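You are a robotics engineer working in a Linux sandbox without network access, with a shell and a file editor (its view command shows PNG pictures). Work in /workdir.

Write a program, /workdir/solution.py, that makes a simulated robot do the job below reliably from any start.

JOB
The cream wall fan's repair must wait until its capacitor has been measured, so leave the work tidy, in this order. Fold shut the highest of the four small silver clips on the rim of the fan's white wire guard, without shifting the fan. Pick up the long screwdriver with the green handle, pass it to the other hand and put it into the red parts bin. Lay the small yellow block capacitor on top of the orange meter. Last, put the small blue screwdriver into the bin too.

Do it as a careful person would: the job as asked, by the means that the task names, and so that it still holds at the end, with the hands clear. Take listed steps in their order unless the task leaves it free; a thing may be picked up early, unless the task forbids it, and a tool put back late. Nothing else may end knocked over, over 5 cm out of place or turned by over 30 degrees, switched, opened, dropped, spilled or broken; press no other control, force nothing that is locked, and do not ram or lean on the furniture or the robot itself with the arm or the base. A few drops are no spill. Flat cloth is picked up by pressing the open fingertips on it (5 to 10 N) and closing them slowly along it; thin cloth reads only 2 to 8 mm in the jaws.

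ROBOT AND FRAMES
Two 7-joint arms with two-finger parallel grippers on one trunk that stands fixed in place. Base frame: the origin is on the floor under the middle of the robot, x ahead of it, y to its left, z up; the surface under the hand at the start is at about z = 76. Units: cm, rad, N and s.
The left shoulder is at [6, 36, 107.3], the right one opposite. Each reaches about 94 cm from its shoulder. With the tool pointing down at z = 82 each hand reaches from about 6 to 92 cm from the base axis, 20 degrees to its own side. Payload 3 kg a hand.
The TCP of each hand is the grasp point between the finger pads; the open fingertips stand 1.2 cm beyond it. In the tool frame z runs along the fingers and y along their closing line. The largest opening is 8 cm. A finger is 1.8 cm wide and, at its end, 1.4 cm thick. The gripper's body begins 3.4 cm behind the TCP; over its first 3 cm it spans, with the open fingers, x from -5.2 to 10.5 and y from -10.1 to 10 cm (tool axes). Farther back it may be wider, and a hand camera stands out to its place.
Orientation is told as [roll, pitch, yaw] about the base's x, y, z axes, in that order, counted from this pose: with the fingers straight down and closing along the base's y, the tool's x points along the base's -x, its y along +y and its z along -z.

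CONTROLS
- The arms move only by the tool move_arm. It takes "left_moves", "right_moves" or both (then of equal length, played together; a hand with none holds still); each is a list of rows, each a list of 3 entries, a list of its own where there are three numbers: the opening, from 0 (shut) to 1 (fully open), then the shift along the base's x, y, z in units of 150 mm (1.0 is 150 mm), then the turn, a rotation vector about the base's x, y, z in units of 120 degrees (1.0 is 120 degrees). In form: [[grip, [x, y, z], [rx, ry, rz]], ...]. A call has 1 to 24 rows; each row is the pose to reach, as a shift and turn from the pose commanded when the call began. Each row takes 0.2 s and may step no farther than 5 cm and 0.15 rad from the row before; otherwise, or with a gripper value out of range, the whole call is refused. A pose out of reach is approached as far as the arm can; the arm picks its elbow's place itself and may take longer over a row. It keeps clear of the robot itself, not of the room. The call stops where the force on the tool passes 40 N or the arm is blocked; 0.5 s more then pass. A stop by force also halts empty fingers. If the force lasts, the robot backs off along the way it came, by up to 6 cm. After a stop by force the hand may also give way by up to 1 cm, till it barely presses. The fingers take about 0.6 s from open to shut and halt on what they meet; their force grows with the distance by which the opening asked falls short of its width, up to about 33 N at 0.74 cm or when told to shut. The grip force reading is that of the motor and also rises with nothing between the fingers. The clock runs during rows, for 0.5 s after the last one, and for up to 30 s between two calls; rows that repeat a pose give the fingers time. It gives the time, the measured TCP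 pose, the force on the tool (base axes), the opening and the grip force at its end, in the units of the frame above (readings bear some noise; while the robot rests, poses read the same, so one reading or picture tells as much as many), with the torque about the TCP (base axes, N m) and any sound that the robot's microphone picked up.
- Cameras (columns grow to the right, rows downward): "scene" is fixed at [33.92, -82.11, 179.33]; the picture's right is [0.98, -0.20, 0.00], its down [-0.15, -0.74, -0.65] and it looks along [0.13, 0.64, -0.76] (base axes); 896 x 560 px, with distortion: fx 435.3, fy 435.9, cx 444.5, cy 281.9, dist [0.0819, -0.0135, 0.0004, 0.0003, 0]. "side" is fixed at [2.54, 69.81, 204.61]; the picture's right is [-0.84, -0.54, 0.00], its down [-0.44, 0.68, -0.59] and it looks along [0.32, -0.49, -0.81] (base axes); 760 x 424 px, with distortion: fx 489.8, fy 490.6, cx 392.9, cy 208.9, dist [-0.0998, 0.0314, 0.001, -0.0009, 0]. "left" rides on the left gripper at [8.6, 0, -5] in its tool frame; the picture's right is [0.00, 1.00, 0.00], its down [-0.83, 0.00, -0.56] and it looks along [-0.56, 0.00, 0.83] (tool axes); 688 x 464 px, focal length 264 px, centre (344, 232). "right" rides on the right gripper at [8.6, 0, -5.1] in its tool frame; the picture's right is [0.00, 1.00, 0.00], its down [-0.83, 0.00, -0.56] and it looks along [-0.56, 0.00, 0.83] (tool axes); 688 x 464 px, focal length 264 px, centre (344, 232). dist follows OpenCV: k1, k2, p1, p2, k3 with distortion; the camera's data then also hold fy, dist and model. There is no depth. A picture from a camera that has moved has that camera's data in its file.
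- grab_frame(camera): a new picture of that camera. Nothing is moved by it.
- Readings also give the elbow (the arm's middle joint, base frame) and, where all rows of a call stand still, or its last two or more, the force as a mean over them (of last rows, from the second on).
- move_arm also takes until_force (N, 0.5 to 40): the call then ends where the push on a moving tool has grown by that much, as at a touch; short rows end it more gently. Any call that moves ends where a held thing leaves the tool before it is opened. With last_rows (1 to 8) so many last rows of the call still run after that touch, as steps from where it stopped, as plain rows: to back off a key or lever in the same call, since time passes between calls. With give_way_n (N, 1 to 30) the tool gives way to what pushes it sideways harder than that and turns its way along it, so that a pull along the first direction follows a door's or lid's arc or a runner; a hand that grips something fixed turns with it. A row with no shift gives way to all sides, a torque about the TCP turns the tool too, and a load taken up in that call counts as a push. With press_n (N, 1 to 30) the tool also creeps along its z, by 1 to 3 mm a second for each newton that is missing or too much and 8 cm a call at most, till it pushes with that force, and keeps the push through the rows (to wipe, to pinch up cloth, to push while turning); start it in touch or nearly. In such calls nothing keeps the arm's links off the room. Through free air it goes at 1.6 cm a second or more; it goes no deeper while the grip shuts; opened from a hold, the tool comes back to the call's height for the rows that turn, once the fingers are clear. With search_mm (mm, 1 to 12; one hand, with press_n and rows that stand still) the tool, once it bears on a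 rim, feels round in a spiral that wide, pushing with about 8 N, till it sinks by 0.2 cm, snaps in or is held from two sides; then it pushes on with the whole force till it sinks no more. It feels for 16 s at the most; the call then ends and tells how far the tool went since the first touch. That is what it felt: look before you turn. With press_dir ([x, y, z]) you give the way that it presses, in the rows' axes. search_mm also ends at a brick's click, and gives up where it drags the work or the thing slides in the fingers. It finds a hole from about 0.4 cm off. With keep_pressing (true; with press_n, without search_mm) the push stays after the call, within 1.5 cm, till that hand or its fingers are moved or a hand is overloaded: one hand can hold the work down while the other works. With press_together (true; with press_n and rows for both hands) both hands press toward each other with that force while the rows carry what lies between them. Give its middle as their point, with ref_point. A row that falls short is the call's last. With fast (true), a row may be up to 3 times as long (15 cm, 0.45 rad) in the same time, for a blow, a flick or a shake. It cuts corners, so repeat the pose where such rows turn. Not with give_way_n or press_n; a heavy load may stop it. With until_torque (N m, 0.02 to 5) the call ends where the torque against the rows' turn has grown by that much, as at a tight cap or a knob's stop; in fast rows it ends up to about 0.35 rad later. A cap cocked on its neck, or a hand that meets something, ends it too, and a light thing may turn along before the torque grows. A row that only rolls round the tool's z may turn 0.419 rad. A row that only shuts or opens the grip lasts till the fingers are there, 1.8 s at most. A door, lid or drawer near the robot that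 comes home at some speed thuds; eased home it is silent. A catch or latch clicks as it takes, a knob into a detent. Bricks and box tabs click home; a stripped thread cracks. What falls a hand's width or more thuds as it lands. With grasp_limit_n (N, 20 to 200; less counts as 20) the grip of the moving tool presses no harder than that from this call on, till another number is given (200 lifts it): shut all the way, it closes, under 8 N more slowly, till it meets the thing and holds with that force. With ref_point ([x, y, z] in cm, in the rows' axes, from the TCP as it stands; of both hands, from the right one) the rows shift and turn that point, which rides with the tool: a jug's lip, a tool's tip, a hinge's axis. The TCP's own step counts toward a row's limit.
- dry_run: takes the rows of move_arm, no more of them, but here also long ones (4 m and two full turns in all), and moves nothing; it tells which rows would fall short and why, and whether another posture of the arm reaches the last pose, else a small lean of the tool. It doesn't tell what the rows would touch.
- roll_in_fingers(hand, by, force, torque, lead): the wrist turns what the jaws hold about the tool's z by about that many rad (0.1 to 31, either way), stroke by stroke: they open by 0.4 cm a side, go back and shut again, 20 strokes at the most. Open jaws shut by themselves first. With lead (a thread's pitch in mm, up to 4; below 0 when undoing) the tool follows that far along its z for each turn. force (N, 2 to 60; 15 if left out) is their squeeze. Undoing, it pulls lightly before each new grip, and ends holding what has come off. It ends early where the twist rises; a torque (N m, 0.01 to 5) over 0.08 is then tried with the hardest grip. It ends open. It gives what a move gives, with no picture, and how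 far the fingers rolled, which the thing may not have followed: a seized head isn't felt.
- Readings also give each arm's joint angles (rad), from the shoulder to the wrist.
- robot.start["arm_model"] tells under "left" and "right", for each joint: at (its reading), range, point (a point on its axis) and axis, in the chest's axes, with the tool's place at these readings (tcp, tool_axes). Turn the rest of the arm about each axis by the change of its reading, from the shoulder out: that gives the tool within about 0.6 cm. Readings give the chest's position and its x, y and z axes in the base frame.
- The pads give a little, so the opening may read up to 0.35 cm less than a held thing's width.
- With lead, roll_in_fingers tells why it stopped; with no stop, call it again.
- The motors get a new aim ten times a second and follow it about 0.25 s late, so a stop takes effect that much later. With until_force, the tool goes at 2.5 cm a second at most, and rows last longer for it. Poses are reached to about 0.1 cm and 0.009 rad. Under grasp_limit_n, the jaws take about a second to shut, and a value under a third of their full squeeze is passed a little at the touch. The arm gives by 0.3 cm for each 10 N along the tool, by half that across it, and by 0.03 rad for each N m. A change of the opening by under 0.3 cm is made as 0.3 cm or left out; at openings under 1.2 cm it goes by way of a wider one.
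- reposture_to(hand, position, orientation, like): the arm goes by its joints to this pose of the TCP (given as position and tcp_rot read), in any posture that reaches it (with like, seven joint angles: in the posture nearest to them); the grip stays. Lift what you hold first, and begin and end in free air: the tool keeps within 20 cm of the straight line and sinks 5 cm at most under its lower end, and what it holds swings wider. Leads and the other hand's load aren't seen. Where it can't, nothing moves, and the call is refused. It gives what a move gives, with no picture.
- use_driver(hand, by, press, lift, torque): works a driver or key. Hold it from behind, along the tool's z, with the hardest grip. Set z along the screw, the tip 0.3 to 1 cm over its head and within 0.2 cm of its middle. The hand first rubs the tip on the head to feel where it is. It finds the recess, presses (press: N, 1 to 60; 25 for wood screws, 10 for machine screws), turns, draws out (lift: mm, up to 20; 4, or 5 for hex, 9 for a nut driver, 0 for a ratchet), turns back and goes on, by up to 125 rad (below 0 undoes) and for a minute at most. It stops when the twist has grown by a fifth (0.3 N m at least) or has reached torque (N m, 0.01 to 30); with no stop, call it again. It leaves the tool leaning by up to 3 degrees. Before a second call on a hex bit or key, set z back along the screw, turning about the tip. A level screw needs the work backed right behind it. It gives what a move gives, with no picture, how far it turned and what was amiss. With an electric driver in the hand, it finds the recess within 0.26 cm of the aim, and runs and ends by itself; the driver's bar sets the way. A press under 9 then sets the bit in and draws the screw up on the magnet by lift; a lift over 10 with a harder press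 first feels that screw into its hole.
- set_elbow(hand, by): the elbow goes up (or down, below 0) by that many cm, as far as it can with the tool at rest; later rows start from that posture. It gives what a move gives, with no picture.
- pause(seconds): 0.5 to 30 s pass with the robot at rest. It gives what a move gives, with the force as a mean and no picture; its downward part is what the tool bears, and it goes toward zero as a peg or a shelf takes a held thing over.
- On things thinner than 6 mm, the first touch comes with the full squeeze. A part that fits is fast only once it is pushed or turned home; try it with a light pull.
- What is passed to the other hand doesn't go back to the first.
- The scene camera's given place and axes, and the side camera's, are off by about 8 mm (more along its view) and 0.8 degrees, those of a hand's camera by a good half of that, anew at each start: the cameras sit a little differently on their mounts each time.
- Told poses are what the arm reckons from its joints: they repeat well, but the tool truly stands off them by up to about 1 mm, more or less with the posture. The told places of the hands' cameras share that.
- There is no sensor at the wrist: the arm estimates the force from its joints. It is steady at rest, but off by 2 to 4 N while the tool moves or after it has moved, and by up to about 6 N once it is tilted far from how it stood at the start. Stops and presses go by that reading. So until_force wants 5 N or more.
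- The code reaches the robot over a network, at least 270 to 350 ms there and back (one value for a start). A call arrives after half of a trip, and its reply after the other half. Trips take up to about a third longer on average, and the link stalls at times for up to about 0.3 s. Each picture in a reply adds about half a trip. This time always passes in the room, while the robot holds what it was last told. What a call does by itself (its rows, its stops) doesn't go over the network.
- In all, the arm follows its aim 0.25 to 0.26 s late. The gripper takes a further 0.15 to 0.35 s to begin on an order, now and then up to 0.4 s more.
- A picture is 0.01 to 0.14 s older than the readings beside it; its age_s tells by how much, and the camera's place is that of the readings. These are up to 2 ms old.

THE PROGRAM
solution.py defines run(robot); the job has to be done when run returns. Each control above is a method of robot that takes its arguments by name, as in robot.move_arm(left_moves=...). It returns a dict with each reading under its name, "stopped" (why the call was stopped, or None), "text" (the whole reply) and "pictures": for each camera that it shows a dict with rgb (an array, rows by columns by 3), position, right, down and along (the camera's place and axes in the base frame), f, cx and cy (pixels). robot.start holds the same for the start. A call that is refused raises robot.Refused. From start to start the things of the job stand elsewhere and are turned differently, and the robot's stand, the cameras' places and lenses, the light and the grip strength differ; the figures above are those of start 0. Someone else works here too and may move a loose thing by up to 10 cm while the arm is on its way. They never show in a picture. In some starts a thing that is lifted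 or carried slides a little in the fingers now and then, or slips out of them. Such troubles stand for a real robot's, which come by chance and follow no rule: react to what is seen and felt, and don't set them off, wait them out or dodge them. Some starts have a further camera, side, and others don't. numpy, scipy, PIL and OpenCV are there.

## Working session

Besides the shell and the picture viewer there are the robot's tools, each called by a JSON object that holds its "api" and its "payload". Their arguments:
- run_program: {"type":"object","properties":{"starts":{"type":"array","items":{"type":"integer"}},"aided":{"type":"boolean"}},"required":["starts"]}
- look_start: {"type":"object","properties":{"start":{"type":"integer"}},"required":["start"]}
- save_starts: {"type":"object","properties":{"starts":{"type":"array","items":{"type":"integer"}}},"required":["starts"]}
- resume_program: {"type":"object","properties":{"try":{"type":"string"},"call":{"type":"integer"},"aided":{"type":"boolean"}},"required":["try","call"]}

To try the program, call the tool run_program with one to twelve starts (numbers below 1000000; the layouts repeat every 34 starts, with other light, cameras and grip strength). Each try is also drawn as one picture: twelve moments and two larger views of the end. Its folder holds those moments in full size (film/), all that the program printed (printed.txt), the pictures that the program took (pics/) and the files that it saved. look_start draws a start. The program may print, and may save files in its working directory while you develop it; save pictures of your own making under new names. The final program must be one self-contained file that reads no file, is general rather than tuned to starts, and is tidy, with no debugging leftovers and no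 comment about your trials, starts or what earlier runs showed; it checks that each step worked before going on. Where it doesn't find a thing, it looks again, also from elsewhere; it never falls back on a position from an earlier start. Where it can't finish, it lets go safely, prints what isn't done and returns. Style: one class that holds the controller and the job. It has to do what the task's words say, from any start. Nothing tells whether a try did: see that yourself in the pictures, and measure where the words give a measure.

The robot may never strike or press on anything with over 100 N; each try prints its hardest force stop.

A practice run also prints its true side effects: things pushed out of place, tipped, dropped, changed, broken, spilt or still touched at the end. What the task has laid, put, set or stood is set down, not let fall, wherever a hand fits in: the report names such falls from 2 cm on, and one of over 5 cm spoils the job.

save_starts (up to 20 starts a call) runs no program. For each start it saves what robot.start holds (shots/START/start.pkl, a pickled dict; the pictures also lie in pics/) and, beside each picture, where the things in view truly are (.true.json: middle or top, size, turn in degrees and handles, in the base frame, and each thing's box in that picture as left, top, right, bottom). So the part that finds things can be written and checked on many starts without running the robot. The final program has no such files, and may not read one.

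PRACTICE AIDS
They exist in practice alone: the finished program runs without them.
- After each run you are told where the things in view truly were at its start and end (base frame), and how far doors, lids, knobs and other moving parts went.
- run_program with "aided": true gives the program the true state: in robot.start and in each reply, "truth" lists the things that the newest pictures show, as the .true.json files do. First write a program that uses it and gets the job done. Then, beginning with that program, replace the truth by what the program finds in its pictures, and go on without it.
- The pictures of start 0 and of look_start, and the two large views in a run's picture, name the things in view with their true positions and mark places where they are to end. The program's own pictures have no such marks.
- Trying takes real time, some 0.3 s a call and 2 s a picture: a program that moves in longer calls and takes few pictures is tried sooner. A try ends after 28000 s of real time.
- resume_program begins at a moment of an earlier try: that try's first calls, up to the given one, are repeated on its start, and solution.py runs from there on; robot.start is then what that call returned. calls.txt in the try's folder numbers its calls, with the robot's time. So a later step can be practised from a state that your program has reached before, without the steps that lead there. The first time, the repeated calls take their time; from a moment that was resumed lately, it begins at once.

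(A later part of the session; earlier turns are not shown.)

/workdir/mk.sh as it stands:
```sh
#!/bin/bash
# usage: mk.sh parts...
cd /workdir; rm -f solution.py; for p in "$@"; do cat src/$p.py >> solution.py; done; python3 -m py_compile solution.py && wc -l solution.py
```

```bash
cd /workdir && cat src/head.py src/geom.py src/motion.py
```

```text
"""Leave the fan repair tidy: shut the top guard clip, hand the green screwdriver over and put it in
the bin, lay the capacitor on the meter, put the blue screwdriver in the bin.

Lengths are in cm and angles in degrees unless they are joint angles. A place is (x, y, z, yaw): where
a thing's own origin rests and how it is turned. Everything is found with the two hand cameras.
"""
from contextlib import suppress
from itertools import combinations, product
from types import SimpleNamespace

import cv2
import numpy as np
from scipy.optimize import least_squares, minimize
from scipy.spatial.transform import Rotation

X, Y, UP = np.eye(3)
SIDE = {"left": 1, "right": -1}
OTHER = {"left": "right", "right": "left"}
TOOL_DOWN = np.diag([-1.0, 1.0, -1.0])
BENCH = 76.0
CAMERA_IN_TOOL = np.array([8.6, 0.0, -5.05])
SIGHT = np.array([-0.342, 0.0, 0.94])
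PAD_CORNER = np.array([0.9, 0.86, -0.365])
HOVER = 14.0
OPEN_BENCH = np.array([52.0, 8.0, BENCH])
PARKING = np.array([30.0, 78.0, 124.0])
MOST_ROWS = 24

# The hand as boxes in the tool frame: (x0, x1, y0, y1, z0, z1).
HAND_BOXES = [(-2, 2, -10.2, 10.2, -11, -3.4), (-5.2, -2.8, -1.8, 1.8, -8.5, -4.6),
              (8.0, 11.0, -1.4, 1.4, -8.3, -5.1), (3, 8, -0.6, 0.6, -10, -8),
              (-4.5, 4.5, -4.5, 4.5, -16, -11), (-3.2, 3.2, -10, 10, -16, -11)]
# Spheres that cover the forearm (back from the wrist, to its side) and the gripper (tool frame).
FOREARM = [(0, 0), (0, 7), (10, 6), (19, 2), (28, 0), (37, 0)]
GRIPPER = [(0, -7, -8), (0, 7, -8), (6, 0, -7), (0, 0, -16)]
LINK_RADIUS = 6.0

# The fan in its own frame, whose origin lies on the bench under the middle of the guard's rim.
RIM_CENTRE = np.array([0.0, 0.0, 17.21])
RIM_RADIUS = 18.93
FAN_HEIGHT = 35.0
FAN_AXIS = np.array([0.859, 0.0, 0.512])
CLIP_HINGE = np.array([-7.52, 11.96, 29.69])
CLIP_RADIAL = np.array([-0.397, 0.632, 0.666])
FAN_BODY = [(-6.4, 0, 13.2, 7.5), (-10.3, 0, 10.9, 7.5), (-14.6, 0, 8.4, 7), (-18.5, -1, 7, 6.5),
            (-11, 0, 17, 6), (-15, -1, 13, 6), (-11, -12, 11, 5), (-15.6, -19.8, 5.5, 6), (-12.8, -24.9, 9, 6),
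            (-10, -30, 13, 6), (-15.1, -18.9, 12, 6), (-12, -26, 16, 6)]

# The other things as boxes in their own frames. A screwdriver's x runs from its handle to its tip.
SOLIDS = {"bin": (-7.5, 7.5, -11.75, 11.75, 0, 12.5), "meter": (-5, 5, -9, 9, 0, 4.6),
          "capacitor": (-2.3, 2.3, -1, 1, 0, 1.8), "green": (-9.8, 9.3, -1.25, 1.25, 0, 2.5),
          "blue": (-4.6, 4.5, -0.85, 0.85, 0, 1.7), "spare": (-2.3, 2.3, -1, 1, 0, 1.8)}
FLOORS = {"bin": 0.7, "meter": 3.6, "bench": 0.0}

# The screwdrivers' handles as (x, radius), and the fan's cream parts as pairs of balls (x, y, z, radius).
HANDLES = {"green": [(-9.55, 0.45), (-9.25, 0.9), (-8.5, 1.25), (-4.1, 1.25), (-3.1, 0.9), (-2.3, 0.88),
                     (-1.5, 1.1), (-0.55, 1.05), (-0.35, 0.7)],
           "blue": [(-4.45, 0.4), (-4.2, 0.68), (-3.6, 0.85), (-1.6, 0.87), (-0.8, 0.62), (-0.3, 0.78),
                    (0.35, 0.75), (0.5, 0.5)]}
FAN_SHELL = [[(-11.2, 1.2, 18.5, 4.4), (-18, -1.8, 9.2, 5.5)], [(-11.8, -1.5, 16.8, 5.1), (-15, -3, 6.8, 4.4)],
             [(-7.8, -11.5, 13, 1.9), (-13.8, -15.2, 12, 3.4)], [(-16.5, -11.8, 10.5, 0.9), (-13.5, -28, 17.8, 1.9)]]
# The bin's walls and floor, and the grey and white fields on the meter, as boxes.
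BIN_WALLS = [(-7.5, -7.15, -11.75, 11.75, 0, 12.5), (7.15, 7.5, -11.75, 11.75, 0, 12.5),
             (-7.5, 7.5, 10.45, 11.75, 0, 12.5), (-7.5, 7.5, -11.75, 11.75, 0, 6.5)]
METER_FIELDS = [(-4.6, 4.6, 1.65, 8.65, 3.6, 3.9), (-3.5, 3.5, -0.4, 0.9, 3.6, 3.6), (-3.2, 2.2, -5.4, -0.9, 3.6, 4)]

# A pixel has a thing's colour if all tests are positive. r, g and b are shares of the brightest channel.
COLOURS = {
    "bin": lambda r, g, b, top: [20 * (r - g - 0.15), 25 * (0.26 * (r - b) - (g - b))],
    "meter": lambda r, g, b, top: [12 * (channel - 0.66) for channel in (r, g, b)],
    "capacitor": lambda r, g, b, top: [16 * (g - b - 0.6 * (r - b)), 10 * (g - b - 0.28), 10 * (r - g + 0.08)],
    "green": lambda r, g, b, top: [7 * (g - r - 0.17), 12 * (g - b - 0.06)],
    "blue": lambda r, g, b, top: [9 * (b - r - 0.06), 12 * (b - g + 0.04), 12 * (g - r + 0.01)],
    "fan": lambda r, g, b, top: [np.maximum(25 * (g - b - 0.05), (top - 240) / 15), (top - 125) / 25,
                                 12 * (b - 0.5), 25 * (0.07 - r + g)],
    "spare": lambda r, g, b, top: [12 * (channel - 0.66) for channel in (r, g, b)]}

# The turns by which a thing's outline looks nearly the same.
LOOKALIKE_TURNS = {"bin": [0, 90, 180, 270], "meter": [0, 180], "green": [0, 180], "blue": [0, 180]}

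# Ways to take a thing. A side is the hand's yaw on it, the spot along it, its width there, the opening and a
# penalty. The first pitch is preferred, and the fingertips stay a gap above the bench. A makeshift grasp only
# serves to lay the thing down somewhere else.
GRASPS = {
    "green": dict(sides=[(180, -5.5, 2.37, 5.5, 0), (180, -6.5, 2.37, 5.5, 0.4), (180, -7.5, 2.37, 5.5, 0.8)],
                  pitches=(30, 20, 40, 10), gap=0.5),
    "shaft": dict(sides=[(0, 7.1, 0.46, 4, 0)], pitches=(33, 42), gap=0.2),
    "capacitor": dict(sides=[(0, 0, 1.94, 4.5, 0), (180, 0, 1.94, 4.5, 0), (90, 0, 4.6, 6.5, 1.5),
                             (270, 0, 4.6, 6.5, 1.5)],
                      pitches=(0, 15, 30, 45, -15, -30), gap=0.55),
    "blue": dict(sides=[(0, -3.1, 1.57, 4.6, 0), (180, 3.0, 0.21, 3.6, 1.2)], pitches=(15, 5, 25), gap=0.2),
    "makeshift green": dict(sides=[(yaw, *side) for yaw in (0, 180) for side in
                                   ((-7.5, 2.37, 5.5, 0.5), (-5, 2.37, 5.5, 0), (-2.4, 2.1, 5, 0.5),
                                    (2.5, 0.46, 4, 1), (7.1, 0.46, 4, 2))],
                            pitches=(20, 0, 40, 50, -15), gap=0.4),
    "makeshift blue": dict(sides=[(yaw, *side) for yaw in (0, 180) for side in
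                                  ((-3.1, 1.57, 4.6, 0), (-1.4, 1.57, 4.6, 0.2), (3.0, 0.21, 3.6, 1.2))],
                           pitches=(5, 25, 45, -10, -25), gap=0.2)}
GRASPS["makeshift capacitor"] = GRASPS["capacitor"]

GOALS = {"green": "bin", "capacitor": "meter", "blue": "bin"}

# Looks, as (line of sight, the left hand's yaw, distance): over the whole bench, and at its front part.
OVERVIEW = [((0.5, 0, -0.86), 0, 66), ((0.2, 0, -0.98), -165, 60)]
SURVEY = [((0.34, 0, -0.94), 0, 46), ((-0.28, -0.2, -0.94), 35, 36), ((0, 0, -1), -20, 44),
          ((0.34, 0, -0.94), -90, 36), ((0, -0.34, -0.94), -165, 36)]
# The y at which the left and the right hand look for the fan, and the x and y at which lost things are sought.
LOOKOUTS = [(20, -20), (45, 5), (30, -40), (60, -5)]
SEARCH = (40, 62, 84), (-45, -18, 9, 36, 63)
CLIP_SIGHTS = [(0, 0, -1), (0.51, 0, -0.86), (0.92, 0, -0.39), (0.4, -0.63, -0.67)]
# The x and y at which a load may be laid down for a while.
SPARE_SPOTS = range(46, 71, 6), range(-27, 44, 7)
# Where the hands may meet: the screwdriver's heading and roll, its x and y, and its height over the bench.
MEETINGS = (-20, 10, 40, 70), (20, 45), range(42, 76, 8), range(-20, 30, 8), (9, 13, 18, 24)


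def turn(axis, degrees):
    return Rotation.from_rotvec(np.radians(degrees) * np.asarray(axis)).as_matrix()


def tool_axes(yaw, pitch=0.0, roll=0.0):
    """Fingers down, the camera behind them as seen along yaw; pitch lifts the camera's side."""
    return Rotation.from_euler("ZYX", [yaw, pitch, roll], degrees=True).as_matrix() @ TOOL_DOWN


def placed(place, points):
    """Points of a thing's own frame in the base frame."""
    return np.asarray(points) @ turn(UP, place[3]).T + place[:3]


def box_points(box, spacing):
    """A grid of points on the faces of a box."""
    ticks = [np.linspace(a, b, 1 + int(np.ceil((b - a) / spacing))) for a, b in np.reshape(box, (3, 2))]
    return np.array([p for p in product(*ticks) if any(v in (t[0], t[-1]) for v, t in zip(p, ticks))])


def finger_points(opening):
    """The corners of both fingers in the tool frame, at the tip, the middle and the root."""
    return np.array([[(x, side * (opening / 2 + out), z)
                      for z, thick in ((1.2, 1.4), (-1.0, 1.6), (-3.4, 2.7))
                      for x in (-0.9, 0.9) for out in (0, thick)] for side in (-1, 1)])


def hold(name, way, side=0, pitch=0):
    """How a thing lies in the tool frame once it is taken in one of the ways of GRASPS."""
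    (yaw, along, width, _, _), gap = GRASPS[way]["sides"][side], GRASPS[way]["gap"]
    axes = tool_axes(yaw, GRASPS[way]["pitches"][pitch])
    tcp = along * X + SOLIDS[name][5] / 2 * UP - 0.5 * axes[:, 2]
    tcp[2] = max(tcp[2], gap - (finger_points(0) @ axes.T)[..., 2].min())
    return SimpleNamespace(name=name, axes=axes.T, origin=-tcp @ axes, width=width)


def tool_poses(load, places):
    """The tool's positions and axes that have its load lie at each of some places."""
    places = np.array(places, float)
    rots = Rotation.from_rotvec(np.outer(places[:, 3], UP), degrees=True).as_matrix() @ load.axes.T
    return places[:, :3] - rots @ load.origin, rots


def finger_hulls(opening):
    """The fingers and their links as the hand's camera sees them: convex bodies in the tool frame."""
    levels = ((1.3, 1.0, 0, 1.6), (-1.0, 1.0, 0, 2.0), (-3.4, 1.3, 0.2, 3.6), (-5.0, 1.6, 0.2, 5.5))
    return np.array([[(x, side * (opening / 2 + out), z) for z, half, *outs in levels[k:k + 2]
                      for x in (-half, half) for out in outs] for side in (-1, 1) for k in range(3)])


def coloured_hulls(name):
    """The parts of a thing that have its colour: convex bodies, given by their corners in its own frame."""
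    if name in HANDLES:
        spokes = np.array([turn(X, angle) @ Y for angle in range(0, 360, 30)])
        rings = [radius * spokes + (x, 0, SOLIDS[name][5] / 2) for x, radius in HANDLES[name]]
        return np.concatenate([rings[:-1], rings[1:]], axis=1)
    ball = box_points((-1, 1) * 3, 1)
    ball /= np.linalg.norm(ball, axis=1, keepdims=True)
    if name == "fan":
        return np.array([np.vstack([radius * ball + centre for *centre, radius in pair]) for pair in FAN_SHELL])
    if name in ("capacitor", "spare"):
        return np.array([np.vstack([0.4 * ball + p for p in product((-1.5, 1.5), (-0.6, 0.6), (0.4, 1.4))])])
    boxes = BIN_WALLS if name == "bin" else METER_FIELDS
    return np.array([list(product(*np.reshape(box, (3, 2)))) for box in boxes])


def draw(shape, hulls):
    """A picture of convex bodies, given by their corners in pixels: 255 on them and 0 beside them."""
    canvas = np.zeros(shape, np.uint8)
    for corners in hulls:
        cv2.fillConvexPoly(canvas, cv2.convexHull(np.int32(16 * corners)), 255, cv2.LINE_AA, 4)
    return canvas


def halo(canvas, width):
    """The band round what is drawn."""
    distance = cv2.distanceTransform(np.uint8(canvas < 128), cv2.DIST_L2, 3)
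    return (distance > 1) & (distance < 1 + max(width, 1.5))


def descend(cost, start, steps):
    """The nearest minimum of a function, searched with first steps of the given sizes."""
    steps = np.array(steps, float)
    simplex = np.vstack([np.zeros(len(steps)), np.eye(len(steps))])
    found = minimize(lambda change: cost(start + change * steps), simplex[0], method="Nelder-Mead",
                     options=dict(initial_simplex=simplex, xatol=0.03, fatol=np.inf))
    return start + found.x * steps


class Job:
    """The controller of both arms and the job that they do."""

    def __init__(self, robot):
        self.robot = robot
        self.state = robot.start
        self.arms = {hand: self.read_arm(hand) for hand in SIDE}
        self.parked = {hand: self.solve(hand, PARKING * [(1, side, 1)], TOOL_DOWN[None])[0]
                       for hand, side in SIDE.items()}
        self.opening = {hand: min(8.0, self.state[hand + "_grip_width"]) for hand in SIDE}
        self.hand_points = np.vstack([box_points(box, 2.6) for box in HAND_BOXES])
        self.mount = {hand: np.zeros(6) for hand in SIDE}
        self.tints = {hand: [np.ones(3)] for hand in SIDE}
        self.lookouts = iter(LOOKOUTS)
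        self.overviews = []
        self.places = {}
        self.held = {}
        self.refused = {hand: [] for hand in SIDE}
        self.keeper = None
        self.passed = False
        self.setbacks = 0
        self.clicked = False

    # ---- kinematics

    def read_arm(self, hand):
        model = self.state["arm_model"][hand]
        chest, origin = np.array(self.state["chest axes"]).T, np.array(self.state["chest position"])
        axes = np.array(model["axis"]) @ chest.T
        axes /= np.linalg.norm(axes, axis=1, keepdims=True)
        low, high = np.array(model["range"]).T
        return SimpleNamespace(
            at=np.array(model["at"]), low=low, high=high, axes=axes,
            points=np.array(model["point"]) @ chest.T + origin, tcp=chest @ model["tcp"] + origin,
            tool=Rotation.from_matrix(chest @ np.array(model["tool_axes"]).T).as_matrix())

    def joints(self, hand):
        return np.array([self.state[hand + "_joint angles"]])

    def pose(self, hand):
        return (np.array(self.state[hand + "_position"]),
                Rotation.from_euler("xyz", self.state[hand + "_tcp_rot"]).as_matrix() @ TOOL_DOWN)

    def chain(self, hand, q):
        """For each row of joint angles: the TCP, the tool's axes, and the joints' points and axes."""
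        arm = self.arms[hand]
        rot, shift = np.tile(np.eye(3), (len(q), 1, 1)), np.zeros((len(q), 3))
        points, axes = np.empty((2, len(q), 7, 3))
        for i, change in enumerate((q - arm.at).T):
            points[:, i], axes[:, i] = rot @ arm.points[i] + shift, rot @ arm.axes[i]
            rot = rot @ Rotation.from_rotvec(np.outer(change, arm.axes[i])).as_matrix()
            shift = points[:, i] - rot @ arm.points[i]
        return rot @ arm.tcp + shift, rot @ arm.tool, points, axes

    def solve(self, hand, p, rot, seed=None):
        """Joint angles for many poses and how strained each posture is (infinitely, if out of reach)."""
        arm = self.arms[hand]
        if seed is None:
            seeds = [np.tile([0, 0.3, 0, 1.7, 0, 1.6, wrist], (len(p), 1)) for wrist in (0.7, -2.3)]
            q, strain = map(np.array, zip(*[self.solve(hand, p, rot, s) for s in seeds]))
            best = strain.argmin(0), np.arange(len(p))
            return q[best], strain[best]
        middle, half = (arm.high + arm.low) / 2, (arm.high - arm.low) / 2
        low, high = arm.low + 0.05, arm.high - 0.05
        low[3] = 0.5
        q = np.array(seed, float)
        for step in range(40):
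            tcp, tool, points, axes = self.chain(hand, q)
            error = np.hstack([(p - tcp) / 30, Rotation.from_matrix(rot @ tool.transpose(0, 2, 1)).as_rotvec()])
            jac_t = np.concatenate([np.cross(axes, tcp[:, None] - points) / 30, axes], axis=2)
            ease = -(((q - middle) / half) ** 9 + q * [0, 0, 0.25, 0, 0.02, 0, 0]) * (step < 30)
            rest = error[..., None] - jac_t.transpose(0, 2, 1) @ ease[..., None]
            change = ease + (jac_t @ np.linalg.solve(jac_t.transpose(0, 2, 1) @ jac_t + 1e-3 * np.eye(6), rest))[..., 0]
            q = np.clip(q + change / np.maximum(1, np.abs(change).max(1, keepdims=True) / 0.4), low, high)
        elbow = 2 * np.maximum(0, 0.9 - q[:, 3]) + 4 * np.maximum(0, q[:, 3] - 2.7)
        strain = (((q - middle) / half) ** 8).sum(1) + 0.3 * q[:, 2] ** 2 + elbow
        return q, np.where(np.linalg.norm(error, axis=1) < 0.004, strain, np.inf)

    # ---- room around the arms

    def distance(self, points, skip=()):
        """How far points are from the nearest thing. A fan that has not been found may be anywhere."""
        gap = np.full(points.shape[:-1], 50.0) if "fan" in self.places else points[..., 2] - BENCH - FAN_HEIGHT
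        for name, place in self.places.items():
            if name in skip:
                continue
            local = (points - place[:3]) @ turn(UP, place[3])
            if name == "fan":
                for *centre, radius in FAN_BODY:
                    gap = np.minimum(gap, np.linalg.norm(local - centre, axis=-1) - radius)
                depth = (local - RIM_CENTRE) @ FAN_AXIS
                out = np.linalg.norm(local - RIM_CENTRE - depth[..., None] * FAN_AXIS, axis=-1)
                beyond = np.stack([out - RIM_RADIUS + 3, np.abs(depth + 1) - 1], axis=-1)
                gap = np.minimum(gap, np.linalg.norm(np.maximum(beyond, 0), axis=-1) - 3.5)
            else:
                low, high = np.reshape(SOLIDS[name], (3, 2)).T
                beyond = np.maximum(low - local, local - high)
                gap = np.minimum(gap, np.linalg.norm(np.maximum(beyond, 0), axis=-1) + np.minimum(beyond.max(-1), 0))
        return gap

    def arm_spheres(self, hand, q):
        """Centres of the spheres that cover the forearm with the wrist, the gripper, and the rest of the arm."""
        tcp, tool, joints, axes = self.chain(hand, q)
        axes[:, 4] *= np.sign(np.sum(axes[:, 4] * (joints[:, 5] - joints[:, 3]), axis=1, keepdims=True))
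        shoulder, across = joints[:, 1:2], 7 * axes[:, 1:2]
        upper = np.linspace(joints[:, 1], joints[:, 3], 4, axis=1)
        return (joints[:, 5:6] - np.array(FOREARM) @ axes[:, 4:6],
                np.array(GRIPPER) @ tool.transpose(0, 2, 1) + tcp[:, None],
                np.hstack([upper + across, upper - across, shoulder - np.outer((12, 24), UP)]))

    def room(self, hand, q, opening, skip=()):
        """For each posture, the least gap between the arm, its hand or its load and what stands about.

        What is skipped are things, the bench as far as the fingers go, or the other arm, taken as parked.
        """
        tcp, tool, _, _ = self.chain(hand, q)
        tips = finger_points(opening).reshape(-1, 3)
        if hand in self.held:
            load = self.held[hand]
            tips = np.vstack([tips, box_points(SOLIDS[load.name], 4) @ load.axes.T + load.origin])
        points = np.vstack([self.hand_points, tips]) @ tool.transpose(0, 2, 1) + tcp[:, None]
        forearm, gripper, _ = self.arm_spheres(hand, q)
        off_the_bench = len(self.hand_points) if "bench" in skip else None
        other = OTHER[hand]
        spheres = np.hstack(self.arm_spheres(other, self.parked[other] if "arm" in skip else self.joints(other)))[0]
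        apart = [np.linalg.norm(own[:, :, None] - spheres, axis=-1).min(2) - LINK_RADIUS - 0.5
                 for own in (np.hstack([forearm, gripper]), points[:, len(self.hand_points):])]
        return np.hstack([self.distance(points, skip), points[:, :off_the_bench, 2] - BENCH,
                          self.distance(forearm) - LINK_RADIUS, forearm[..., 2] - BENCH - LINK_RADIUS,
                          apart[0] - LINK_RADIUS, apart[1]]).min(1)

    def costs(self, hand, p, rot, opening, skip=(), margin=1.5, entry=HOVER * UP):
        """The postures from which poses are entered, and what speaks against each pose."""
        q, cost = self.solve(hand, p, rot)
        ok = np.isfinite(cost)
        if ok.any():
            room = self.room(hand, q[ok], opening, skip)
            q[ok], strain = self.solve(hand, (p + entry)[ok], rot[ok], q[ok])
            room = np.minimum(room, self.room(hand, q[ok], opening, skip))
            cost[ok] += strain + np.where(room > margin / 8, 6 * np.maximum(0, 1 - room / margin) ** 2, np.inf)
        cost += (np.maximum(0, -SIDE[hand] * p[:, 1] - 10) / 15) ** 2
        for posture in self.refused[hand]:
            cost[np.abs(q - posture).max(1) < 0.3] += 10
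        return q, cost

    def choose(self, hand, options, opening, **limits):
        """The best of some poses, each a namespace with p, rot and a penalty; it gets its posture as q."""
        if not options:
            raise RuntimeError(f"the {hand} hand has no clear way there")
        p, rot = np.array([o.p for o in options]), np.array([o.rot for o in options])
        q, cost = self.costs(hand, p, rot, opening, **limits)
        cost += [o.penalty for o in options] + 0.03 * np.abs(q - self.joints(hand)).max(1)
        best = cost.argmin()
        if not np.isfinite(cost[best]):
            raise RuntimeError(f"the {hand} hand has no clear way there")
        options[best].q, options[best].cost = q[best], cost[best]
        return options[best]

    # ---- motion

    def command(self, control, **arguments):
        """Call a control, keep its readings and notice a load that has left the fingers."""
        self.state = getattr(self.robot, control)(**arguments)
        self.clicked |= "click" in self.state["text"]
        for hand, load in list(self.held.items()):
            if self.state[hand + "_grip_width"] < 0.4 * load.width:
                self.forget_load(hand)
                raise RuntimeError(f"the {load.name} left the {hand} hand")

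    def forget_load(self, hand):
        """From now on, expect the load under where the hand had it."""
        load, (p, rot) = self.held.pop(hand), self.pose(hand)
        origin, heading = p + rot @ load.origin, rot @ load.axes[:, 0]
        self.places[load.name] = np.array([*origin[:2], BENCH, np.degrees(np.arctan2(heading[1], heading[0]))])

    def follow(self, hand, points, rots, **limits):
        """Move through closely spaced poses. Tells whether the hand got to the last one."""
        for first in range(0, len(points), MOST_ROWS):
            rows, (here, axes) = slice(first, first + MOST_ROWS), self.pose(hand)
            shifts = (points[rows] - here) / 15
            twists = Rotation.from_matrix(rots[rows] @ axes.T).as_rotvec() / np.radians(120)
            moves = [[self.opening[hand] / 8, *row] for row in zip(shifts.tolist(), twists.tolist())]
            self.command("move_arm", **{hand + "_moves": moves}, **limits)
            if self.state["stopped"] or not self.is_at(hand, points[rows][-1], rots[rows][-1]):
                return False
        return True

    def is_at(self, hand, p, rot):
        here, axes = self.pose(hand)
        return np.linalg.norm(here - p) < 0.8 and Rotation.from_matrix(rot @ axes.T).magnitude() < 0.04

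    def glide(self, hand, p, rot=None, step=2.5, **limits):
        """Move in a straight line. Tells whether the hand got there."""
        here, axes = self.pose(hand)
        twist = np.zeros(3) if rot is None else Rotation.from_matrix(rot @ axes.T).as_rotvec()
        count = 1 + int(max(np.linalg.norm(p - here) / step, np.linalg.norm(twist) / 0.1))
        shares = np.arange(1, count + 1)[:, None] / count
        return self.follow(hand, here + shares * (p - here), Rotation.from_rotvec(shares * twist).as_matrix() @ axes,
                           **limits)

    def shift(self, hand, by, **manner):
        return self.glide(hand, self.pose(hand)[0] + by, **manner)

    def grip(self, hand, opening):
        """Set the fingers' opening and return the width that they stop at."""
        self.opening[hand] = opening
        self.command("move_arm", **{hand + "_moves": [[opening / 8, [0, 0, 0], [0, 0, 0]]] * 2})
        return self.state[hand + "_grip_width"]

    def swing(self, hand, way):
        """Move quickly by the joints: in one arc where that is roomy and fairly straight, or else half by half."""
        arc = np.linspace(way[0], way[-1], len(way))
        tcp, tool, _, _ = self.chain(hand, arc)
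        bulge = np.linalg.norm(tcp - np.linspace(tcp[0], tcp[-1], len(way)), axis=1).max()
        on_arc, on_way = [self.room(hand, postures, self.opening[hand]).min() for postures in (arc, way)]
        if bulge < 18 and on_arc > min(4, on_way - 0.5):
            with suppress(self.robot.Refused):
                self.command("reposture_to", hand=hand, position=tcp[-1].tolist(), like=way[-1].tolist(),
                             orientation=Rotation.from_matrix(tool[-1] @ TOOL_DOWN).as_euler("xyz").tolist())
                return not self.state["stopped"]
        half = len(way) // 2
        return len(way) > 2 and self.swing(hand, way[:half + 1]) and self.swing(hand, way[half:])

    def carry(self, hand, way):
        """Move slowly along the poses that some postures give, and see to it that the arm ends in the last one."""
        tcp, tool, _, _ = self.chain(hand, way)
        turns = Rotation.from_matrix(tool[1:] @ tool[:-1].transpose(0, 2, 1)).magnitude()
        rows = np.append(0, np.cumsum(np.hypot(np.linalg.norm(np.diff(tcp, axis=0), axis=1) / 2.5, turns / 0.1) + 0.01))
        ticks = np.linspace(0, rows[-1], 2 + int(rows[-1]))[1:]
        points, rots, _, _ = self.chain(hand, np.column_stack([np.interp(ticks, rows, angles) for angles in way.T]))
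        if self.follow(hand, points, rots) and np.abs(self.joints(hand) - way[-1]).max() < 0.6:
            return True
        return self.swing(hand, np.linspace(self.joints(hand)[0], way[-1], len(way)))

    def ways(self, hand, p, rot, q):
        """Ways to above a pose, as postures, from low to high: straight lines, and arcs of the joints."""
        here, axes = self.pose(hand)
        for level in BENCH + np.arange(8 if hand in self.held else 14, 60, 3):
            ends = np.maximum([here, p], (-np.inf, -np.inf, level))
            angles, strain = self.solve(hand, ends, np.array([axes, rot]), np.vstack([self.joints(hand), q]))
            if np.isfinite(strain).all():
                arc = np.linspace(*angles, 17)
                line, strain = self.solve(hand, np.linspace(*ends, 17), self.chain(hand, arc)[1], arc)
                if np.isfinite(strain).all() and np.abs(np.diff(line, axis=0)).max() < 0.5:
                    yield line
                yield arc

    def route(self, hand, p, rot, q):
        """The first way with ample room, or else the roomiest one that touches nothing."""
        least, best = min(0.0, self.room(hand, self.joints(hand), self.opening[hand])[0] - 0.3), None
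        for way in self.ways(hand, p, rot, q):
            room = self.room(hand, way[1:-1], self.opening[hand]).min()
            if room > 3:
                return way
            if room > least:
                least, best = room + 0.5, way
        return best

    def travel(self, hand, p, rot, q):
        """Go to a pose, over what stands about. A load is carried slowly and no higher than need be."""
        way = self.route(hand, p, rot, q)
        if way is not None:
            rise = self.chain(hand, way[:1])[0][0, 2] - self.pose(hand)[0][2]
            if rise > 0.5:
                self.shift(hand, rise * UP)
            if (self.carry if hand in self.held else self.swing)(hand, way):
                if np.linalg.norm(self.pose(hand)[0] - p) > 0.3:
                    self.glide(hand, p, rot)
        if not self.is_at(hand, p, rot):
            self.refused[hand].append(q)
            raise RuntimeError(f"the {hand} arm found no way")

    def go_to(self, hand, p, rot):
        q, strain = self.solve(hand, np.array([p]), np.array([rot]))
        if not np.isfinite(strain[0]):
            raise RuntimeError(f"a pose is out of the {hand} arm's reach")
        self.travel(hand, p, rot, q[0])

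    def park(self, hand):
        p = PARKING * (1, SIDE[hand], 1)
        if np.linalg.norm(self.pose(hand)[0] - p) > 2:
            self.travel(hand, p, TOOL_DOWN, self.parked[hand][0])

    def lower(self, hand, p, rot):
        """Let a load down, slowly near the pose where it should touch. Tells whether it did touch."""
        touched = not (self.glide(hand, p + 0.8 * UP, rot, step=0.6, until_force=9)
                       and self.glide(hand, p - 1.2 * UP, rot, step=0.15, until_force=7))
        if touched:
            self.shift(hand, 0.1 * UP)
        return touched

    def release(self, hand, way_out):
        """Open the fingers a little and draw the hand back."""
        width = self.held[hand].width
        self.forget_load(hand)
        self.grip(hand, min(8.0, width + 1.6))
        self.shift(hand, 0.3 * way_out, step=1.0)
        self.shift(hand, 0.7 * way_out)
```

```bash
cd /workdir && cat src/cam.py src/vis.py src/dev.py src/inj.py src/inj4.py; cat sm.sh; cat ed.py
```

```text
    # ---- the hand cameras

    def snap(self, hand):
        """Take a picture. Its clear pixels are those beside the fingers, whose grey gives the camera's tint."""
        picture = self.robot.grab_frame(camera=hand)["pictures"][hand]
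        axes = np.column_stack([picture[key] for key in ("right", "down", "along")])
        view = SimpleNamespace(hand=hand, rgb=cv2.GaussianBlur(np.float32(picture["rgb"]), (0, 0), 0.7),
                               origin=np.array(picture["position"]), axes=Rotation.from_matrix(axes).as_matrix(),
                               focal=picture["f"], centre=np.array([picture["cx"], picture["cy"]]))
        p, rot = self.pose(hand)
        fingers = finger_hulls(self.state[hand + "_grip_width"]) @ rot.T + p
        view.clear = draw(view.rgb.shape[:2], self.project(view, fingers)) == 0
        greys = view.rgb[~view.clear]
        greys = greys[(greys.min(1) > 0.65 * greys.max(1)) & (greys.min(1) > 60) & (greys.max(1) < 245)]
        if len(greys) > 200:
            self.tints[hand].append(np.median(greys / greys[:, 1:2], axis=0))
        return view

    def camera(self, view):
        """Where the camera truly was and how it was turned."""
        shift, twist = self.mount[view.hand].reshape(2, 3)
        return view.origin + view.axes @ shift, view.axes @ cv2.Rodrigues(twist)[0]

    def project(self, view, points):
        origin, axes = self.camera(view)
        local = (points - origin) @ axes
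        return view.centre + view.focal * local[..., :2] / np.maximum(local[..., 2:], 0.5)

    def cast(self, view, pixels, height):
        """The points at a height that some pixels show."""
        origin, axes = self.camera(view)
        rays = (pixels - view.centre) / view.focal @ axes[:, :2].T + axes[:, 2]
        return origin + rays * (height - origin[2]) / np.minimum(rays[..., 2:], -0.01)

    def sample(self, view, image, points):
        """An image's values where points show in it, and zero outside of it."""
        pixels = np.float32(self.project(view, points))
        return cv2.remap(np.float32(image), pixels[..., 0], pixels[..., 1], cv2.INTER_LINEAR)

    def match_grain(self, views, middle, reach):
        """Pairs of pixels that show the same spot of the bench, as (view, view, pixel, pixel)."""
        cell, half = 0.08, 14
        ticks = np.arange(-22, 22, cell)
        grid = middle + ticks[:, None] * X + ticks[:, None, None] * Y
        flats, seen = [], []
        for view in views:
            flat = self.sample(view, np.log(view.rgb.sum(2) + 10), grid)
            flats.append(cv2.GaussianBlur(flat, (0, 0), 0.7) - cv2.GaussianBlur(flat, (0, 0), 6))
            seen.append(cv2.erode(np.uint8(self.sample(view, view.clear, grid)), np.ones((41, 41)), borderValue=0))
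        pairs = []
        for a, b in combinations(range(len(views)), 2):
            corners = cv2.goodFeaturesToTrack(flats[a], 150, 0.001, half, mask=seen[a] & seen[b], blockSize=7)
            for u, v in [] if corners is None else corners[:, 0]:
                fits = cv2.matchTemplate(cv2.getRectSubPix(flats[b], (2 * (half + reach) + 1,) * 2, (u, v)),
                                         cv2.getRectSubPix(flats[a], (2 * half + 1,) * 2, (u, v)),
                                         cv2.TM_CCOEFF_NORMED)
                _, best, _, (i, j) = cv2.minMaxLoc(fits)
                if best > 0.75 and 0 < min(i, j) and max(i, j) < 2 * reach:
                    low, high = fits[[j, j - 1], [i - 1, i]], fits[[j, j + 1], [i + 1, i]]
                    shift = np.array([i, j]) - reach + (low - high) / (2 * (low + high - 2 * best) - 1e-9)
                    spot = grid[int(v), int(u)]
                    pairs.append([a, b, *self.project(views[a], spot),
                                  *self.project(views[b], spot + cell * np.append(shift, 0))])
        return np.reshape(pairs, (-1, 6))

    def pad_corners(self, views):
        """The corners where the dark pads meet the pale fingers: their places in the last view, and their pixels."""
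        view, (p, rot) = views[-1], self.pose(views[-1].hand)
        shade = np.log(np.mean([each.rgb for each in views], (0, 3)) + 15)
        edges = np.linspace(0.15, 1, 10)[:, None, None] * [(0, 0, 1.3), (0, -0.75, -0.85)]
        paler = np.array([(0, 0.04, 0), (0, 0.03, -0.026)])
        shifts = np.array([(0, y, z) for y, z in product(np.arange(-1.6, 1.6, 0.025), repeat=2)])
        corners, pixels = [], []
        for side in (-1, 1):
            corner, axes = PAD_CORNER + self.state[view.hand + "_grip_width"] / 2 * Y, (rot * (1, side, 1)).T
            pale, dark = [self.sample(view, shade, (corner + shifts[:, None] + line.reshape(-1, 3)) @ axes + p)
                          for line in (edges + paler, edges - paler)]
            contrast = np.maximum((pale - dark).reshape(len(shifts), -1, 2).mean(1), 0).prod(1)
            corners.append(corner @ axes + p)
            pixels.append(self.project(view, corners[-1] + shifts[contrast.argmax()] @ axes))
        return np.array(corners), np.array(pixels)

    def calibrate(self, hand, views, middle):
        """Find how the camera sits on the hand, from the bench's grain and the fingers."""
        def mismatch(mount):
            self.mount[hand] = mount
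            gaps = np.zeros((len(pairs), 3))
            for (index, view), (end, sign) in product(enumerate(views), enumerate((1, -1))):
                rows = pairs[:, end] == index
                gaps[rows] += sign * self.cast(view, pairs[rows, 2 + 2 * end:4 + 2 * end], BENCH)
            pads = np.tile(0.04 * (self.project(views[-1], corners) - pixels).ravel(), 40)
            return np.concatenate([gaps[:, :2].ravel(), pads, mount * [0.03, 0.03, 0.03, 2, 2, 2]])

        for reach in (18, 5):
            pairs = self.match_grain(views, middle, reach)
            corners, pixels = self.pad_corners(views)
            self.mount[hand] = least_squares(mismatch, self.mount[hand], loss="cauchy", f_scale=0.06).x

    # ---- finding things in pictures

    def tinge(self, name, views):
        """Give each view weights from -1 to 1: how surely each pixel has a thing's colour."""
        for view in views:
            rgb = np.float32(view.rgb / np.median(self.tints[view.hand], axis=0)) + 6
            top = rgb.max(2)
            weights = np.clip(np.min(COLOURS[name](*(rgb / top[..., None]).transpose(2, 0, 1), top), 0), -1, 1)
            glare = view.rgb.min(2) > 225
            view.weights = np.where(glare, np.maximum(weights, 0), weights) * view.clear

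    def cover(self, views, hulls):
        """The sum of the weights that some bodies would cover."""
        total = 0.0
        for view in views:
            canvas = draw(view.clear.shape, self.project(view, hulls))
            u, v, width, height = cv2.boundingRect(canvas)
            total += np.sum(canvas[v:v + height, u:u + width] * view.weights[v:v + height, u:u + width]) / 255
        return total

    def likeness(self, view, hulls):
        """From 0 to 1: how well a view shows the colour on some bodies and not round them, if it shows them."""
        pixels = self.project(view, hulls)
        canvas = draw(view.clear.shape, pixels)
        whole = cv2.contourArea(cv2.convexHull(np.float32(pixels.reshape(-1, 2))))
        inside = (canvas > 127) & view.clear
        around = halo(canvas, 0.12 * np.sqrt(inside.sum())) & view.clear
        if inside.sum() < 30 or around.sum() < 30:
            return 0.0
        contrast = (view.weights[inside] > 0).mean() - (view.weights[around] > 0).mean()
        return max(0.0, contrast) * min(1.0, inside.sum() / min(0.5 * whole, 6000))

    def shaft_shows(self, name, view, place):
        """From 0 to 1: how clearly a thin line runs where a screwdriver's shaft would be."""
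        along = np.linspace(HANDLES[name][-1][0] + 0.8, SOLIDS[name][1] - 0.5, 12)
        lines = along[:, None] * X + np.arange(-0.9, 1, 0.15)[:, None, None] * Y + SOLIDS[name][5] / 2 * UP
        shades = self.sample(view, np.log(view.rgb[..., 2] + 15), placed(place, lines))
        left, right = shades[5:8] - shades[1:4], shades[5:8] - shades[9:12]
        ridge = np.minimum(np.abs(left), np.abs(right)) * (left * right > 0) * shades.all(0)
        return np.tanh(5 * ridge).mean(1).max()

    def guesses(self, name, views):
        """The places where a thing's outline, as seen from above, best fits its colour in the views."""
        hulls = coloured_hulls(name)
        size = np.abs(hulls[..., :2]).max()
        cell = np.clip(size / 25, 0.2, 0.8)
        grid = np.arange(10, 130, cell)[:, None] * X + np.arange(-90, 110, cell)[:, None, None] * Y
        level = (BENCH + np.median(hulls[..., 2])) * UP
        evidence = sum(self.sample(view, np.maximum(view.weights, 0), grid + level) for view in views)
        half, yaws, fits = int(1.5 * size / cell) + 2, range(0, 360, 12), []
        for yaw in yaws:
            stamp = draw((2 * half + 1,) * 2, (hulls @ turn(UP, yaw).T)[..., :2] / cell + half)
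            band = halo(stamp, 0.2 * np.sqrt(np.count_nonzero(stamp)))
            fits.append(cv2.filter2D(evidence, -1, stamp / stamp.sum() - band / band.sum()))
        best, turns, found = np.max(fits, 0), np.argmax(fits, 0), []
        least = max(0.15, 0.3 * best.max())
        while len(found) < 4 and best.max() > least:
            row, column = np.unravel_index(best.argmax(), best.shape)
            found.append(np.array([*grid[row, column, :2], BENCH, yaws[turns[row, column]]]))
            cv2.circle(best, (int(column), int(row)), int(size / cell), 0, -1)
        return found

    def fit(self, name, views, guess):
        """The place near a guess where a thing best covers its colour, and how well it shows there."""
        hulls = coloured_hulls(name)
        size = np.abs(hulls[..., :2]).max()

        def place_of(values):
            return np.insert(values, 2, guess[2])

        shows = np.array([self.likeness(view, placed(guess, hulls)) for view in views])
        best = [views[k] for k in np.argsort(-shows)[:5] if shows[k] >= 0.6 * shows.max()]
        values = guess[[0, 1, 3]]
        for step in (0.3 + 0.08 * size, 0.4):
            values = descend(lambda v: -self.cover(best, placed(place_of(v), hulls)), values,
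                             (step, step, np.degrees(step / size)))
        place = place_of(values)
        shows = [self.likeness(view, placed(place, hulls))
                 + (0.15 * self.shaft_shows(name, view, place) - 0.08 if name in HANDLES else 0) for view in best]
        return place, np.mean(shows) + 0.03 * (len(best) - 1)

    def locate(self, name, views):
        """Where some views show a thing, or None. Places far out in the pictures count for less."""
        self.tinge(name, views)
        last, middle = self.places.get(name), coloured_hulls(name).mean((0, 1)) * (1, 1, 0)

        def fits_round(guess):
            spot = placed(guess, middle)
            spot[2] = BENCH + (FLOORS[self.support(spot)] if name in GOALS else 0)
            yaws = guess[3] + np.array(LOOKALIKE_TURNS.get(name, [0]))
            return [self.fit(name, views, np.append(spot - turn(UP, yaw) @ middle, yaw)) for yaw in yaws]

        fits = [] if last is None else fits_round(last)
        if not any(score > 0.8 and self.apart(name, place, last) < 3 for place, score in fits):
            fits += [fit for guess in self.guesses(name, views) for fit in fits_round(guess)]
        centre = np.mean([self.cast(view, view.centre, BENCH) for view in views], axis=0)
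        doubt = 0.01 / np.sqrt(len(views))
        merits = [score * (score > 0.45) - doubt * np.linalg.norm(place[:3] - centre) for place, score in fits]
        return fits[np.argmax(merits)][0] if max(merits, default=0) > 0.25 else None

    def update(self, name, views):
        """Take a thing's place from some views. Tells whether they show it."""
        place = self.locate(name, views)
        if place is not None:
            self.places[name] = place
        return place is not None

    def middle(self, name):
        """The point under the middle of a thing's coloured parts."""
        return placed(self.places[name], coloured_hulls(name).mean((0, 1)) * (1, 1, 0))

    def outline(self, name):
        return placed(self.places[name], box_points(SOLIDS[name], 1.5))

    def near_corner(self):
        """The least x and y to which the things reach. The bench may end just beyond them."""
        return np.vstack([self.outline(name) for name in self.places if name in SOLIDS]).min(0)[:2]

    def support(self, point):
        """What a thing at a point would lie on."""
        for name in ("bin", "meter"):
            if name in self.places:
                local = (point - self.places[name][:3]) @ turn(UP, self.places[name][3])
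                if (np.abs(local[:2]) < SOLIDS[name][1:4:2]).all():
                    return name
        return "bench"

    @staticmethod
    def apart(name, place, other):
        """How far a thing's coloured parts move from one place to another."""
        hulls = coloured_hulls(name)
        return np.abs(placed(place, hulls) - placed(other, hulls))[..., :2].max()

    def fit_rim(self, views, place):
        """The fan's exact place, from both edges of its guard's rim, and how clearly these show."""
        spokes = np.array([turn(FAN_AXIS, angle) @ CLIP_RADIAL for angle in np.linspace(-100, 100, 120)])
        rim = RIM_CENTRE + RIM_RADIUS * spokes
        probes = []
        for view in views:
            rays = rim - (self.camera(view)[0] - place[:3]) @ turn(UP, place[3])
            rays /= np.linalg.norm(rays, axis=1, keepdims=True)
            across = np.cross(rays, np.cross(FAN_AXIS, spokes))
            across /= np.linalg.norm(across, axis=1, keepdims=True)
            in_front = np.sum(rays * spokes, axis=1) < np.where(rays @ FAN_AXIS > -0.15, -0.3, 1)
            probes.append((view, np.log(view.rgb[..., 2] + 15) * view.clear, in_front,
                           np.vstack([rim + offset * across - CLIP_HINGE for offset in (-0.34, -0.1, 0.34, 0.1)])))

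        def clarity(poses):
            total = np.zeros(len(poses))
            turns = Rotation.from_rotvec(np.outer(poses[:, 3], UP), degrees=True).as_matrix()
            for view, shade, in_front, points in probes:
                shades = self.sample(view, shade, points @ turns.transpose(0, 2, 1) + poses[:, None, :3])
                shades = shades.reshape(len(poses), 2, 2, -1)
                steps = np.tanh(3 * (shades[:, :, 1] - shades[:, :, 0])) * (shades > 2.7).all(2) * in_front
                edges = steps.reshape(len(poses), 2, -1, 6).mean(3)
                total += (np.abs(edges.sum(1)) + edges.sum(1) / 2 + np.abs(edges).min(1)).mean(1) / len(views)
            return total

        shifts = [(x, y, 0, 0) for x, y in product(np.arange(-4.5, 4.6, 0.3), repeat=2)]
        grids = [np.append(placed(place, CLIP_HINGE), place[3] + spin) + shifts for spin in range(-8, 9, 2)]
        starts = [grid[clarity(grid).argmax()] for grid in grids]
        ends = np.array([descend(lambda pose: -clarity(pose[None])[0], start, (0.2, 0.2, 0, 1)) for start in starts])
        best = ends[clarity(ends).argmax()]
        return np.append(placed(best, -CLIP_HINGE), best[3]), clarity(best[None])[0]

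    def check_load(self, hand, *other_cameras):
        """See how a load lies in the fingers, where it can slide and swivel. Tells whether it lies as before."""
        load, (p, rot) = self.held[hand], self.pose(hand)
        views = [self.snap(camera) for camera in (hand, *other_cameras)]
        views[0].clear[:] = True
        self.tinge(load.name, views)
        hulls = coloured_hulls(load.name) @ load.axes.T + load.origin
        area = 1 + sum(np.count_nonzero(draw(view.clear.shape, self.project(view, hulls @ rot.T + p)))
                       for view in views)

        def cost(change):
            swivel, slide = turn(Y, change[1]), change * (1, 0, 1)
            unlikely = 0.01 * np.linalg.norm(change * (1, 0.1, 1)) + 0.02 * (slide @ swivel @ load.axes[:, 2]) ** 2
            return unlikely - self.cover(views, (hulls @ swivel.T + slide) @ rot.T + p) / area

        change = min((descend(cost, angle * Y, (0.5, 6, 0.5)) for angle in range(-60, 61, 20)), key=cost)
        load.axes = turn(Y, change[1]) @ load.axes
        load.origin = turn(Y, change[1]) @ load.origin + change * (1, 0, 1)
        return np.linalg.norm(change * (1, 0.1, 1)) < 0.6

import pickle, sys, traceback, time
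NAMES={'green screwdriver':'green','odds bin':'bin','old capacitor':'capacitor','capacitor meter':'meter','small blue screwdriver':'blue','new black capacitor':'spare'}
def _place(k,t):
    if k=='fan': return np.array([t['pivot'][0]+12.53,t['pivot'][1]-6.55,76,30.27])
    p=np.array([*t['centre'][:2],t['foot_top_z'][0],t['yaw']])
    if k in('capacitor','spare'): p[:3]=placed(p,[-0.33,0,0])
    return p
class Dev(Job):
    def __init__(s,robot):
        super().__init__(robot); s.n=0; s.tr={}; s.note(robot.start); s.log=open('log.txt','w',buffering=1)
        class Spy:
            Refused=robot.Refused
            def __getattr__(_,k): return getattr(robot,k)
            def grab_frame(_,camera): s.last_reply=robot.grab_frame(camera=camera); return s.last_reply
        s.robot=Spy()
    def say(s,*a): print(*a,file=s.log)
    def note(s,r):
        out={}
        for t in r.get('truth') or []:
            k='fan' if t['name']=='upper loop-side guard clip' else NAMES.get(t['name'],t['name'])
            out[k]=t
        s.tr.update(out); return out
    def where(s):
        f=sys._getframe(2); tags=[]
        while f and f.f_code.co_name!='run':
            if f.f_code.co_name not in('<listcomp>','attempt','follow','command','bring','<genexpr>'): tags.append(f.f_code.co_name)
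            f=f.f_back
        return '.'.join(reversed(tags))
    def snap(s,hand):
        v=super().snap(hand); now=s.note(s.last_reply); tag=s.where()
        p=dict(s.last_reply['pictures'][hand]); rgb=p.pop('rgb')
        held={h:dict(vars(l)) for h,l in s.held.items()}
        pickle.dump(dict(hand=hand,tag=tag,pic=p,png=cv2.imencode('.png',rgb[...,::-1])[1],truth=now,alltruth=dict(s.tr),held=held,
            poses={h:s.pose(h) for h in SIDE},widths={h:s.state[h+'_grip_width'] for h in SIDE},joints={h:s.joints(h) for h in SIDE},places=dict(s.places),mount=dict(s.mount),tints={h:list(t) for h,t in s.tints.items()}),open(f'v{s.n:03d}.pkl','wb'))
        s.say(f'  [pic {s.n} {hand} {tag}]'); s.n+=1
        return v
    def command(s,control,**a):
        h=a.get('hand') or ('left' if 'left_moves' in a else 'right')
        try: super().command(control,**a)
        except s.robot.Refused as e: s.say('REFUSED',control,h,str(e)[:200],a.get('position')); raise
        finally:
            st=s.state
            extra=[l[-60:] for l in st['text'].split('\n') if 'heard' in l or 'reach' in l]
            s.say(f"  {st['clock']:.0f} {s.where()} {h[0]} {np.round(st[h+'_position'],1).tolist()} F{np.round(st[h+'_wrist_force'],0).astype(int).tolist()} w{st[h+'_grip_width']} q{np.round(st[h+'_joint angles'],1).tolist()}",(st['stopped'] or '')[:70],*extra)
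    def err(s,name,p):
        if name not in s.tr or p is None: return ''
        t=_place(name,s.tr[name]); per=180 if name in('capacitor','spare') else 360
        e=np.array([*(p-t)[:3],(p[3]-t[3]+per/2)%per-per/2])
        return 'err '+str(e.round(2).tolist())+(' BIG' if np.abs(e*[1,1,0,0.12]).max()>0.6 else '')
    def locate(s,name,views):
        s.fits=[]; p=super().locate(name,views)
        s.say('LOC',name,None if p is None else p.round(1).tolist(),s.err(name,p),[(round(float(c),2),*q[[0,1,3]].round().astype(int).tolist()) for q,c in sorted(s.fits,key=lambda f:-f[1])[:3]]); return p
    def fit(s,name,views,guess):
        p,c=super().fit(name,views,guess); s.fits.append((p,c))
        if sys._getframe(1).f_code.co_name=='still_there': s.say('STILL',name,'score %.2f apart %.2f'%(c,s.apart(name,p,guess)),s.err(name,guess))
        return p,c
    def fit_rim(s,views,place):
        p,c=super().fit_rim(views,place); e=''
        if 'fan' in s.tr: e=((placed(p,CLIP_HINGE)-s.tr['fan']['pivot'])@turn(UP,30.27)@np.c_[FAN_AXIS,CLIP_RADIAL,np.cross(FAN_AXIS,CLIP_RADIAL)]).round(2)
        s.say('RIM',p.round(2),'clarity %.2f'%c,e); return p,c
    def calibrate(s,hand,*a):
        super().calibrate(hand,*a); s.say('CAL',hand,s.mount[hand][:3].round(2),np.degrees(s.mount[hand][3:]).round(2),np.median(s.tints[hand],0).round(2))
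    def check_load(s,hand,*o):
        l=s.held[hand]; o0,a0=l.origin.copy(),l.axes.copy(); r=super().check_load(hand,*o); M=l.axes@a0.T; p,R=s.pose(hand); e=''
        if l.name in s.tr: e=((np.array(s.tr[l.name]['centre'])-p)@R-l.origin-l.axes@[0,0,SOLIDS[l.name][5]/2]).round(1)
        s.say('LOAD',r,(l.origin-M@o0).round(1),round(np.degrees(np.arctan2(M[0,2],M[0,0]))),e); return r
    def attempt(s,title,action,*a,**k):
        s.say('STEP',title); return super().attempt(title,action,*a,**k)
def run(robot):
    import builtins
    j=Dev(robot)
    def pr(*a,**k):
        builtins.print(*a,**k)
        if 'file' not in k: builtins.print('PRINT',*a,file=j.log)
    globals()['print']=pr
    j.run()

class Inj(Dev):
    MODES='@MODES@'
    def __init__(s,robot):
        super().__init__(robot); s.rng=np.random.default_rng(int(abs(sum(robot.start['left_position'])*1000+sum(robot.start['right_position'])*77))); s.done=set()
    def once(s,m):
        if m in s.MODES and m not in s.done: s.done.add(m); print('inject',m); return True
    def drop(s,hand):
        s.robot.move_arm(**{hand+'_moves':[[0.6,[0,0,0],[0,0,0]]]*3}); s.grip(hand,0)
    def carry(s,hand,way):
        n=s.held[hand].name
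        m={'green':'A' if s.passed else 'B','capacitor':'D','blue':'F'}[n]
        if s.once(m):
            k=s.rng.integers(3,12) if m!='B' else s.rng.integers(8,16)
            super().carry(hand,way[:k+1]); s.drop(hand)
        return super().carry(hand,way)
    def plan_grasp(s,name,way,hand):
        g=super().plan_grasp(name,way,hand); s.say('PLAN',name,way,hand,g and round(g.cost,1)); return g
    def pick(s,name):
        if name in('blue','capacitor') and s.once({'blue':'N','capacitor':'M'}[name]):
            s.nudge(name,max(SIDE,key=lambda hand: SIDE[hand]*s.places[name][1])); raise RuntimeError('nudged')
        return super().pick(name)
    def put(s,hand):
        n=s.held[hand].name
        if s.once({'green':'G','capacitor':'H','blue':'I'}[n]):
            a=s.rng.uniform(0,6.28); s.places[GOALS[n]]=s.places[GOALS[n]]+np.array([np.cos(a),np.sin(a),0,0])*s.rng.uniform(3,9)+[0,0,0,s.rng.uniform(-20,20)]
        return super().put(hand)
def run(robot):
    import builtins
    j=Inj(robot)
    def pr(*a,**k):
        builtins.print(*a,**k)
        if 'file' not in k: builtins.print('PRINT',*a,file=j.log)
    globals()['print']=pr
    j.run()

class Inj(Dev):
    """only the blue; drop it once on the high carry"""
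    left=2
    def carry(s,hand,way):
        if s.held[hand].name=='blue' and s.left and 'set_aside' not in s.where():
            s.left-=1; k=np.random.default_rng().integers(2,11)
            super().carry(hand,way[:k+1]); print('inject',k); s.grip(hand,4); s.grip(hand,0)
        return super().carry(hand,way)
    def shut_clip(s): pass
    def bring(s,name):
        if name=='blue': super().bring(name)
Dev0,Dev=Dev,Inj
#!/bin/bash
# summary of dev logs of one run number
for r in runs/$1_start*; do echo "== $(basename $r) $(grep -m1 '^LOC fan' $r/log.txt | sed 's/.*err//; s/BIG//' | cut -c1-30) $(grep '^RIM' $r/log.txt | sed 's/.*clarity//' | tr '\n' ' ') sweeps:$(grep -c 'shut_clip.glide' $r/log.txt)"
grep -E "^(PRINT T|PRINT N|REFUSED)|BIG|^LOC.*None|blocked|passes|40 N|thud|close_on.shift" $r/log.txt | grep -v "^LOC fan" | cut -c1-${2:-130} | uniq | head -${3:-14}; done
def edit(f,pairs):
    f=f if '/' in f or f.endswith('.py') else f'/workdir/src/{f}.py'
    s=open(f).read()
    for a,b in pairs:
        assert a in s,a
        s=s.replace(a,b)
    open(f,'w').write(s)
def between(f,a,b,new):
    f=f'/workdir/src/{f}.py'; s=open(f).read(); i=s.index(a); j=s.index(b,i) if b else len(s)
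    open(f,'w').write(s[:i]+new+s[j:])
```

```bash
cd /workdir && ./mk.sh head geom motion cam vis steps && cp solution.py final_v2.py && awk 'length>120' solution.py | wc -l && python3 -m pyflakes solution.py 2>&1 | head
```

```text
1214 solution.py
0
python3.13: No module named pyflakes
```

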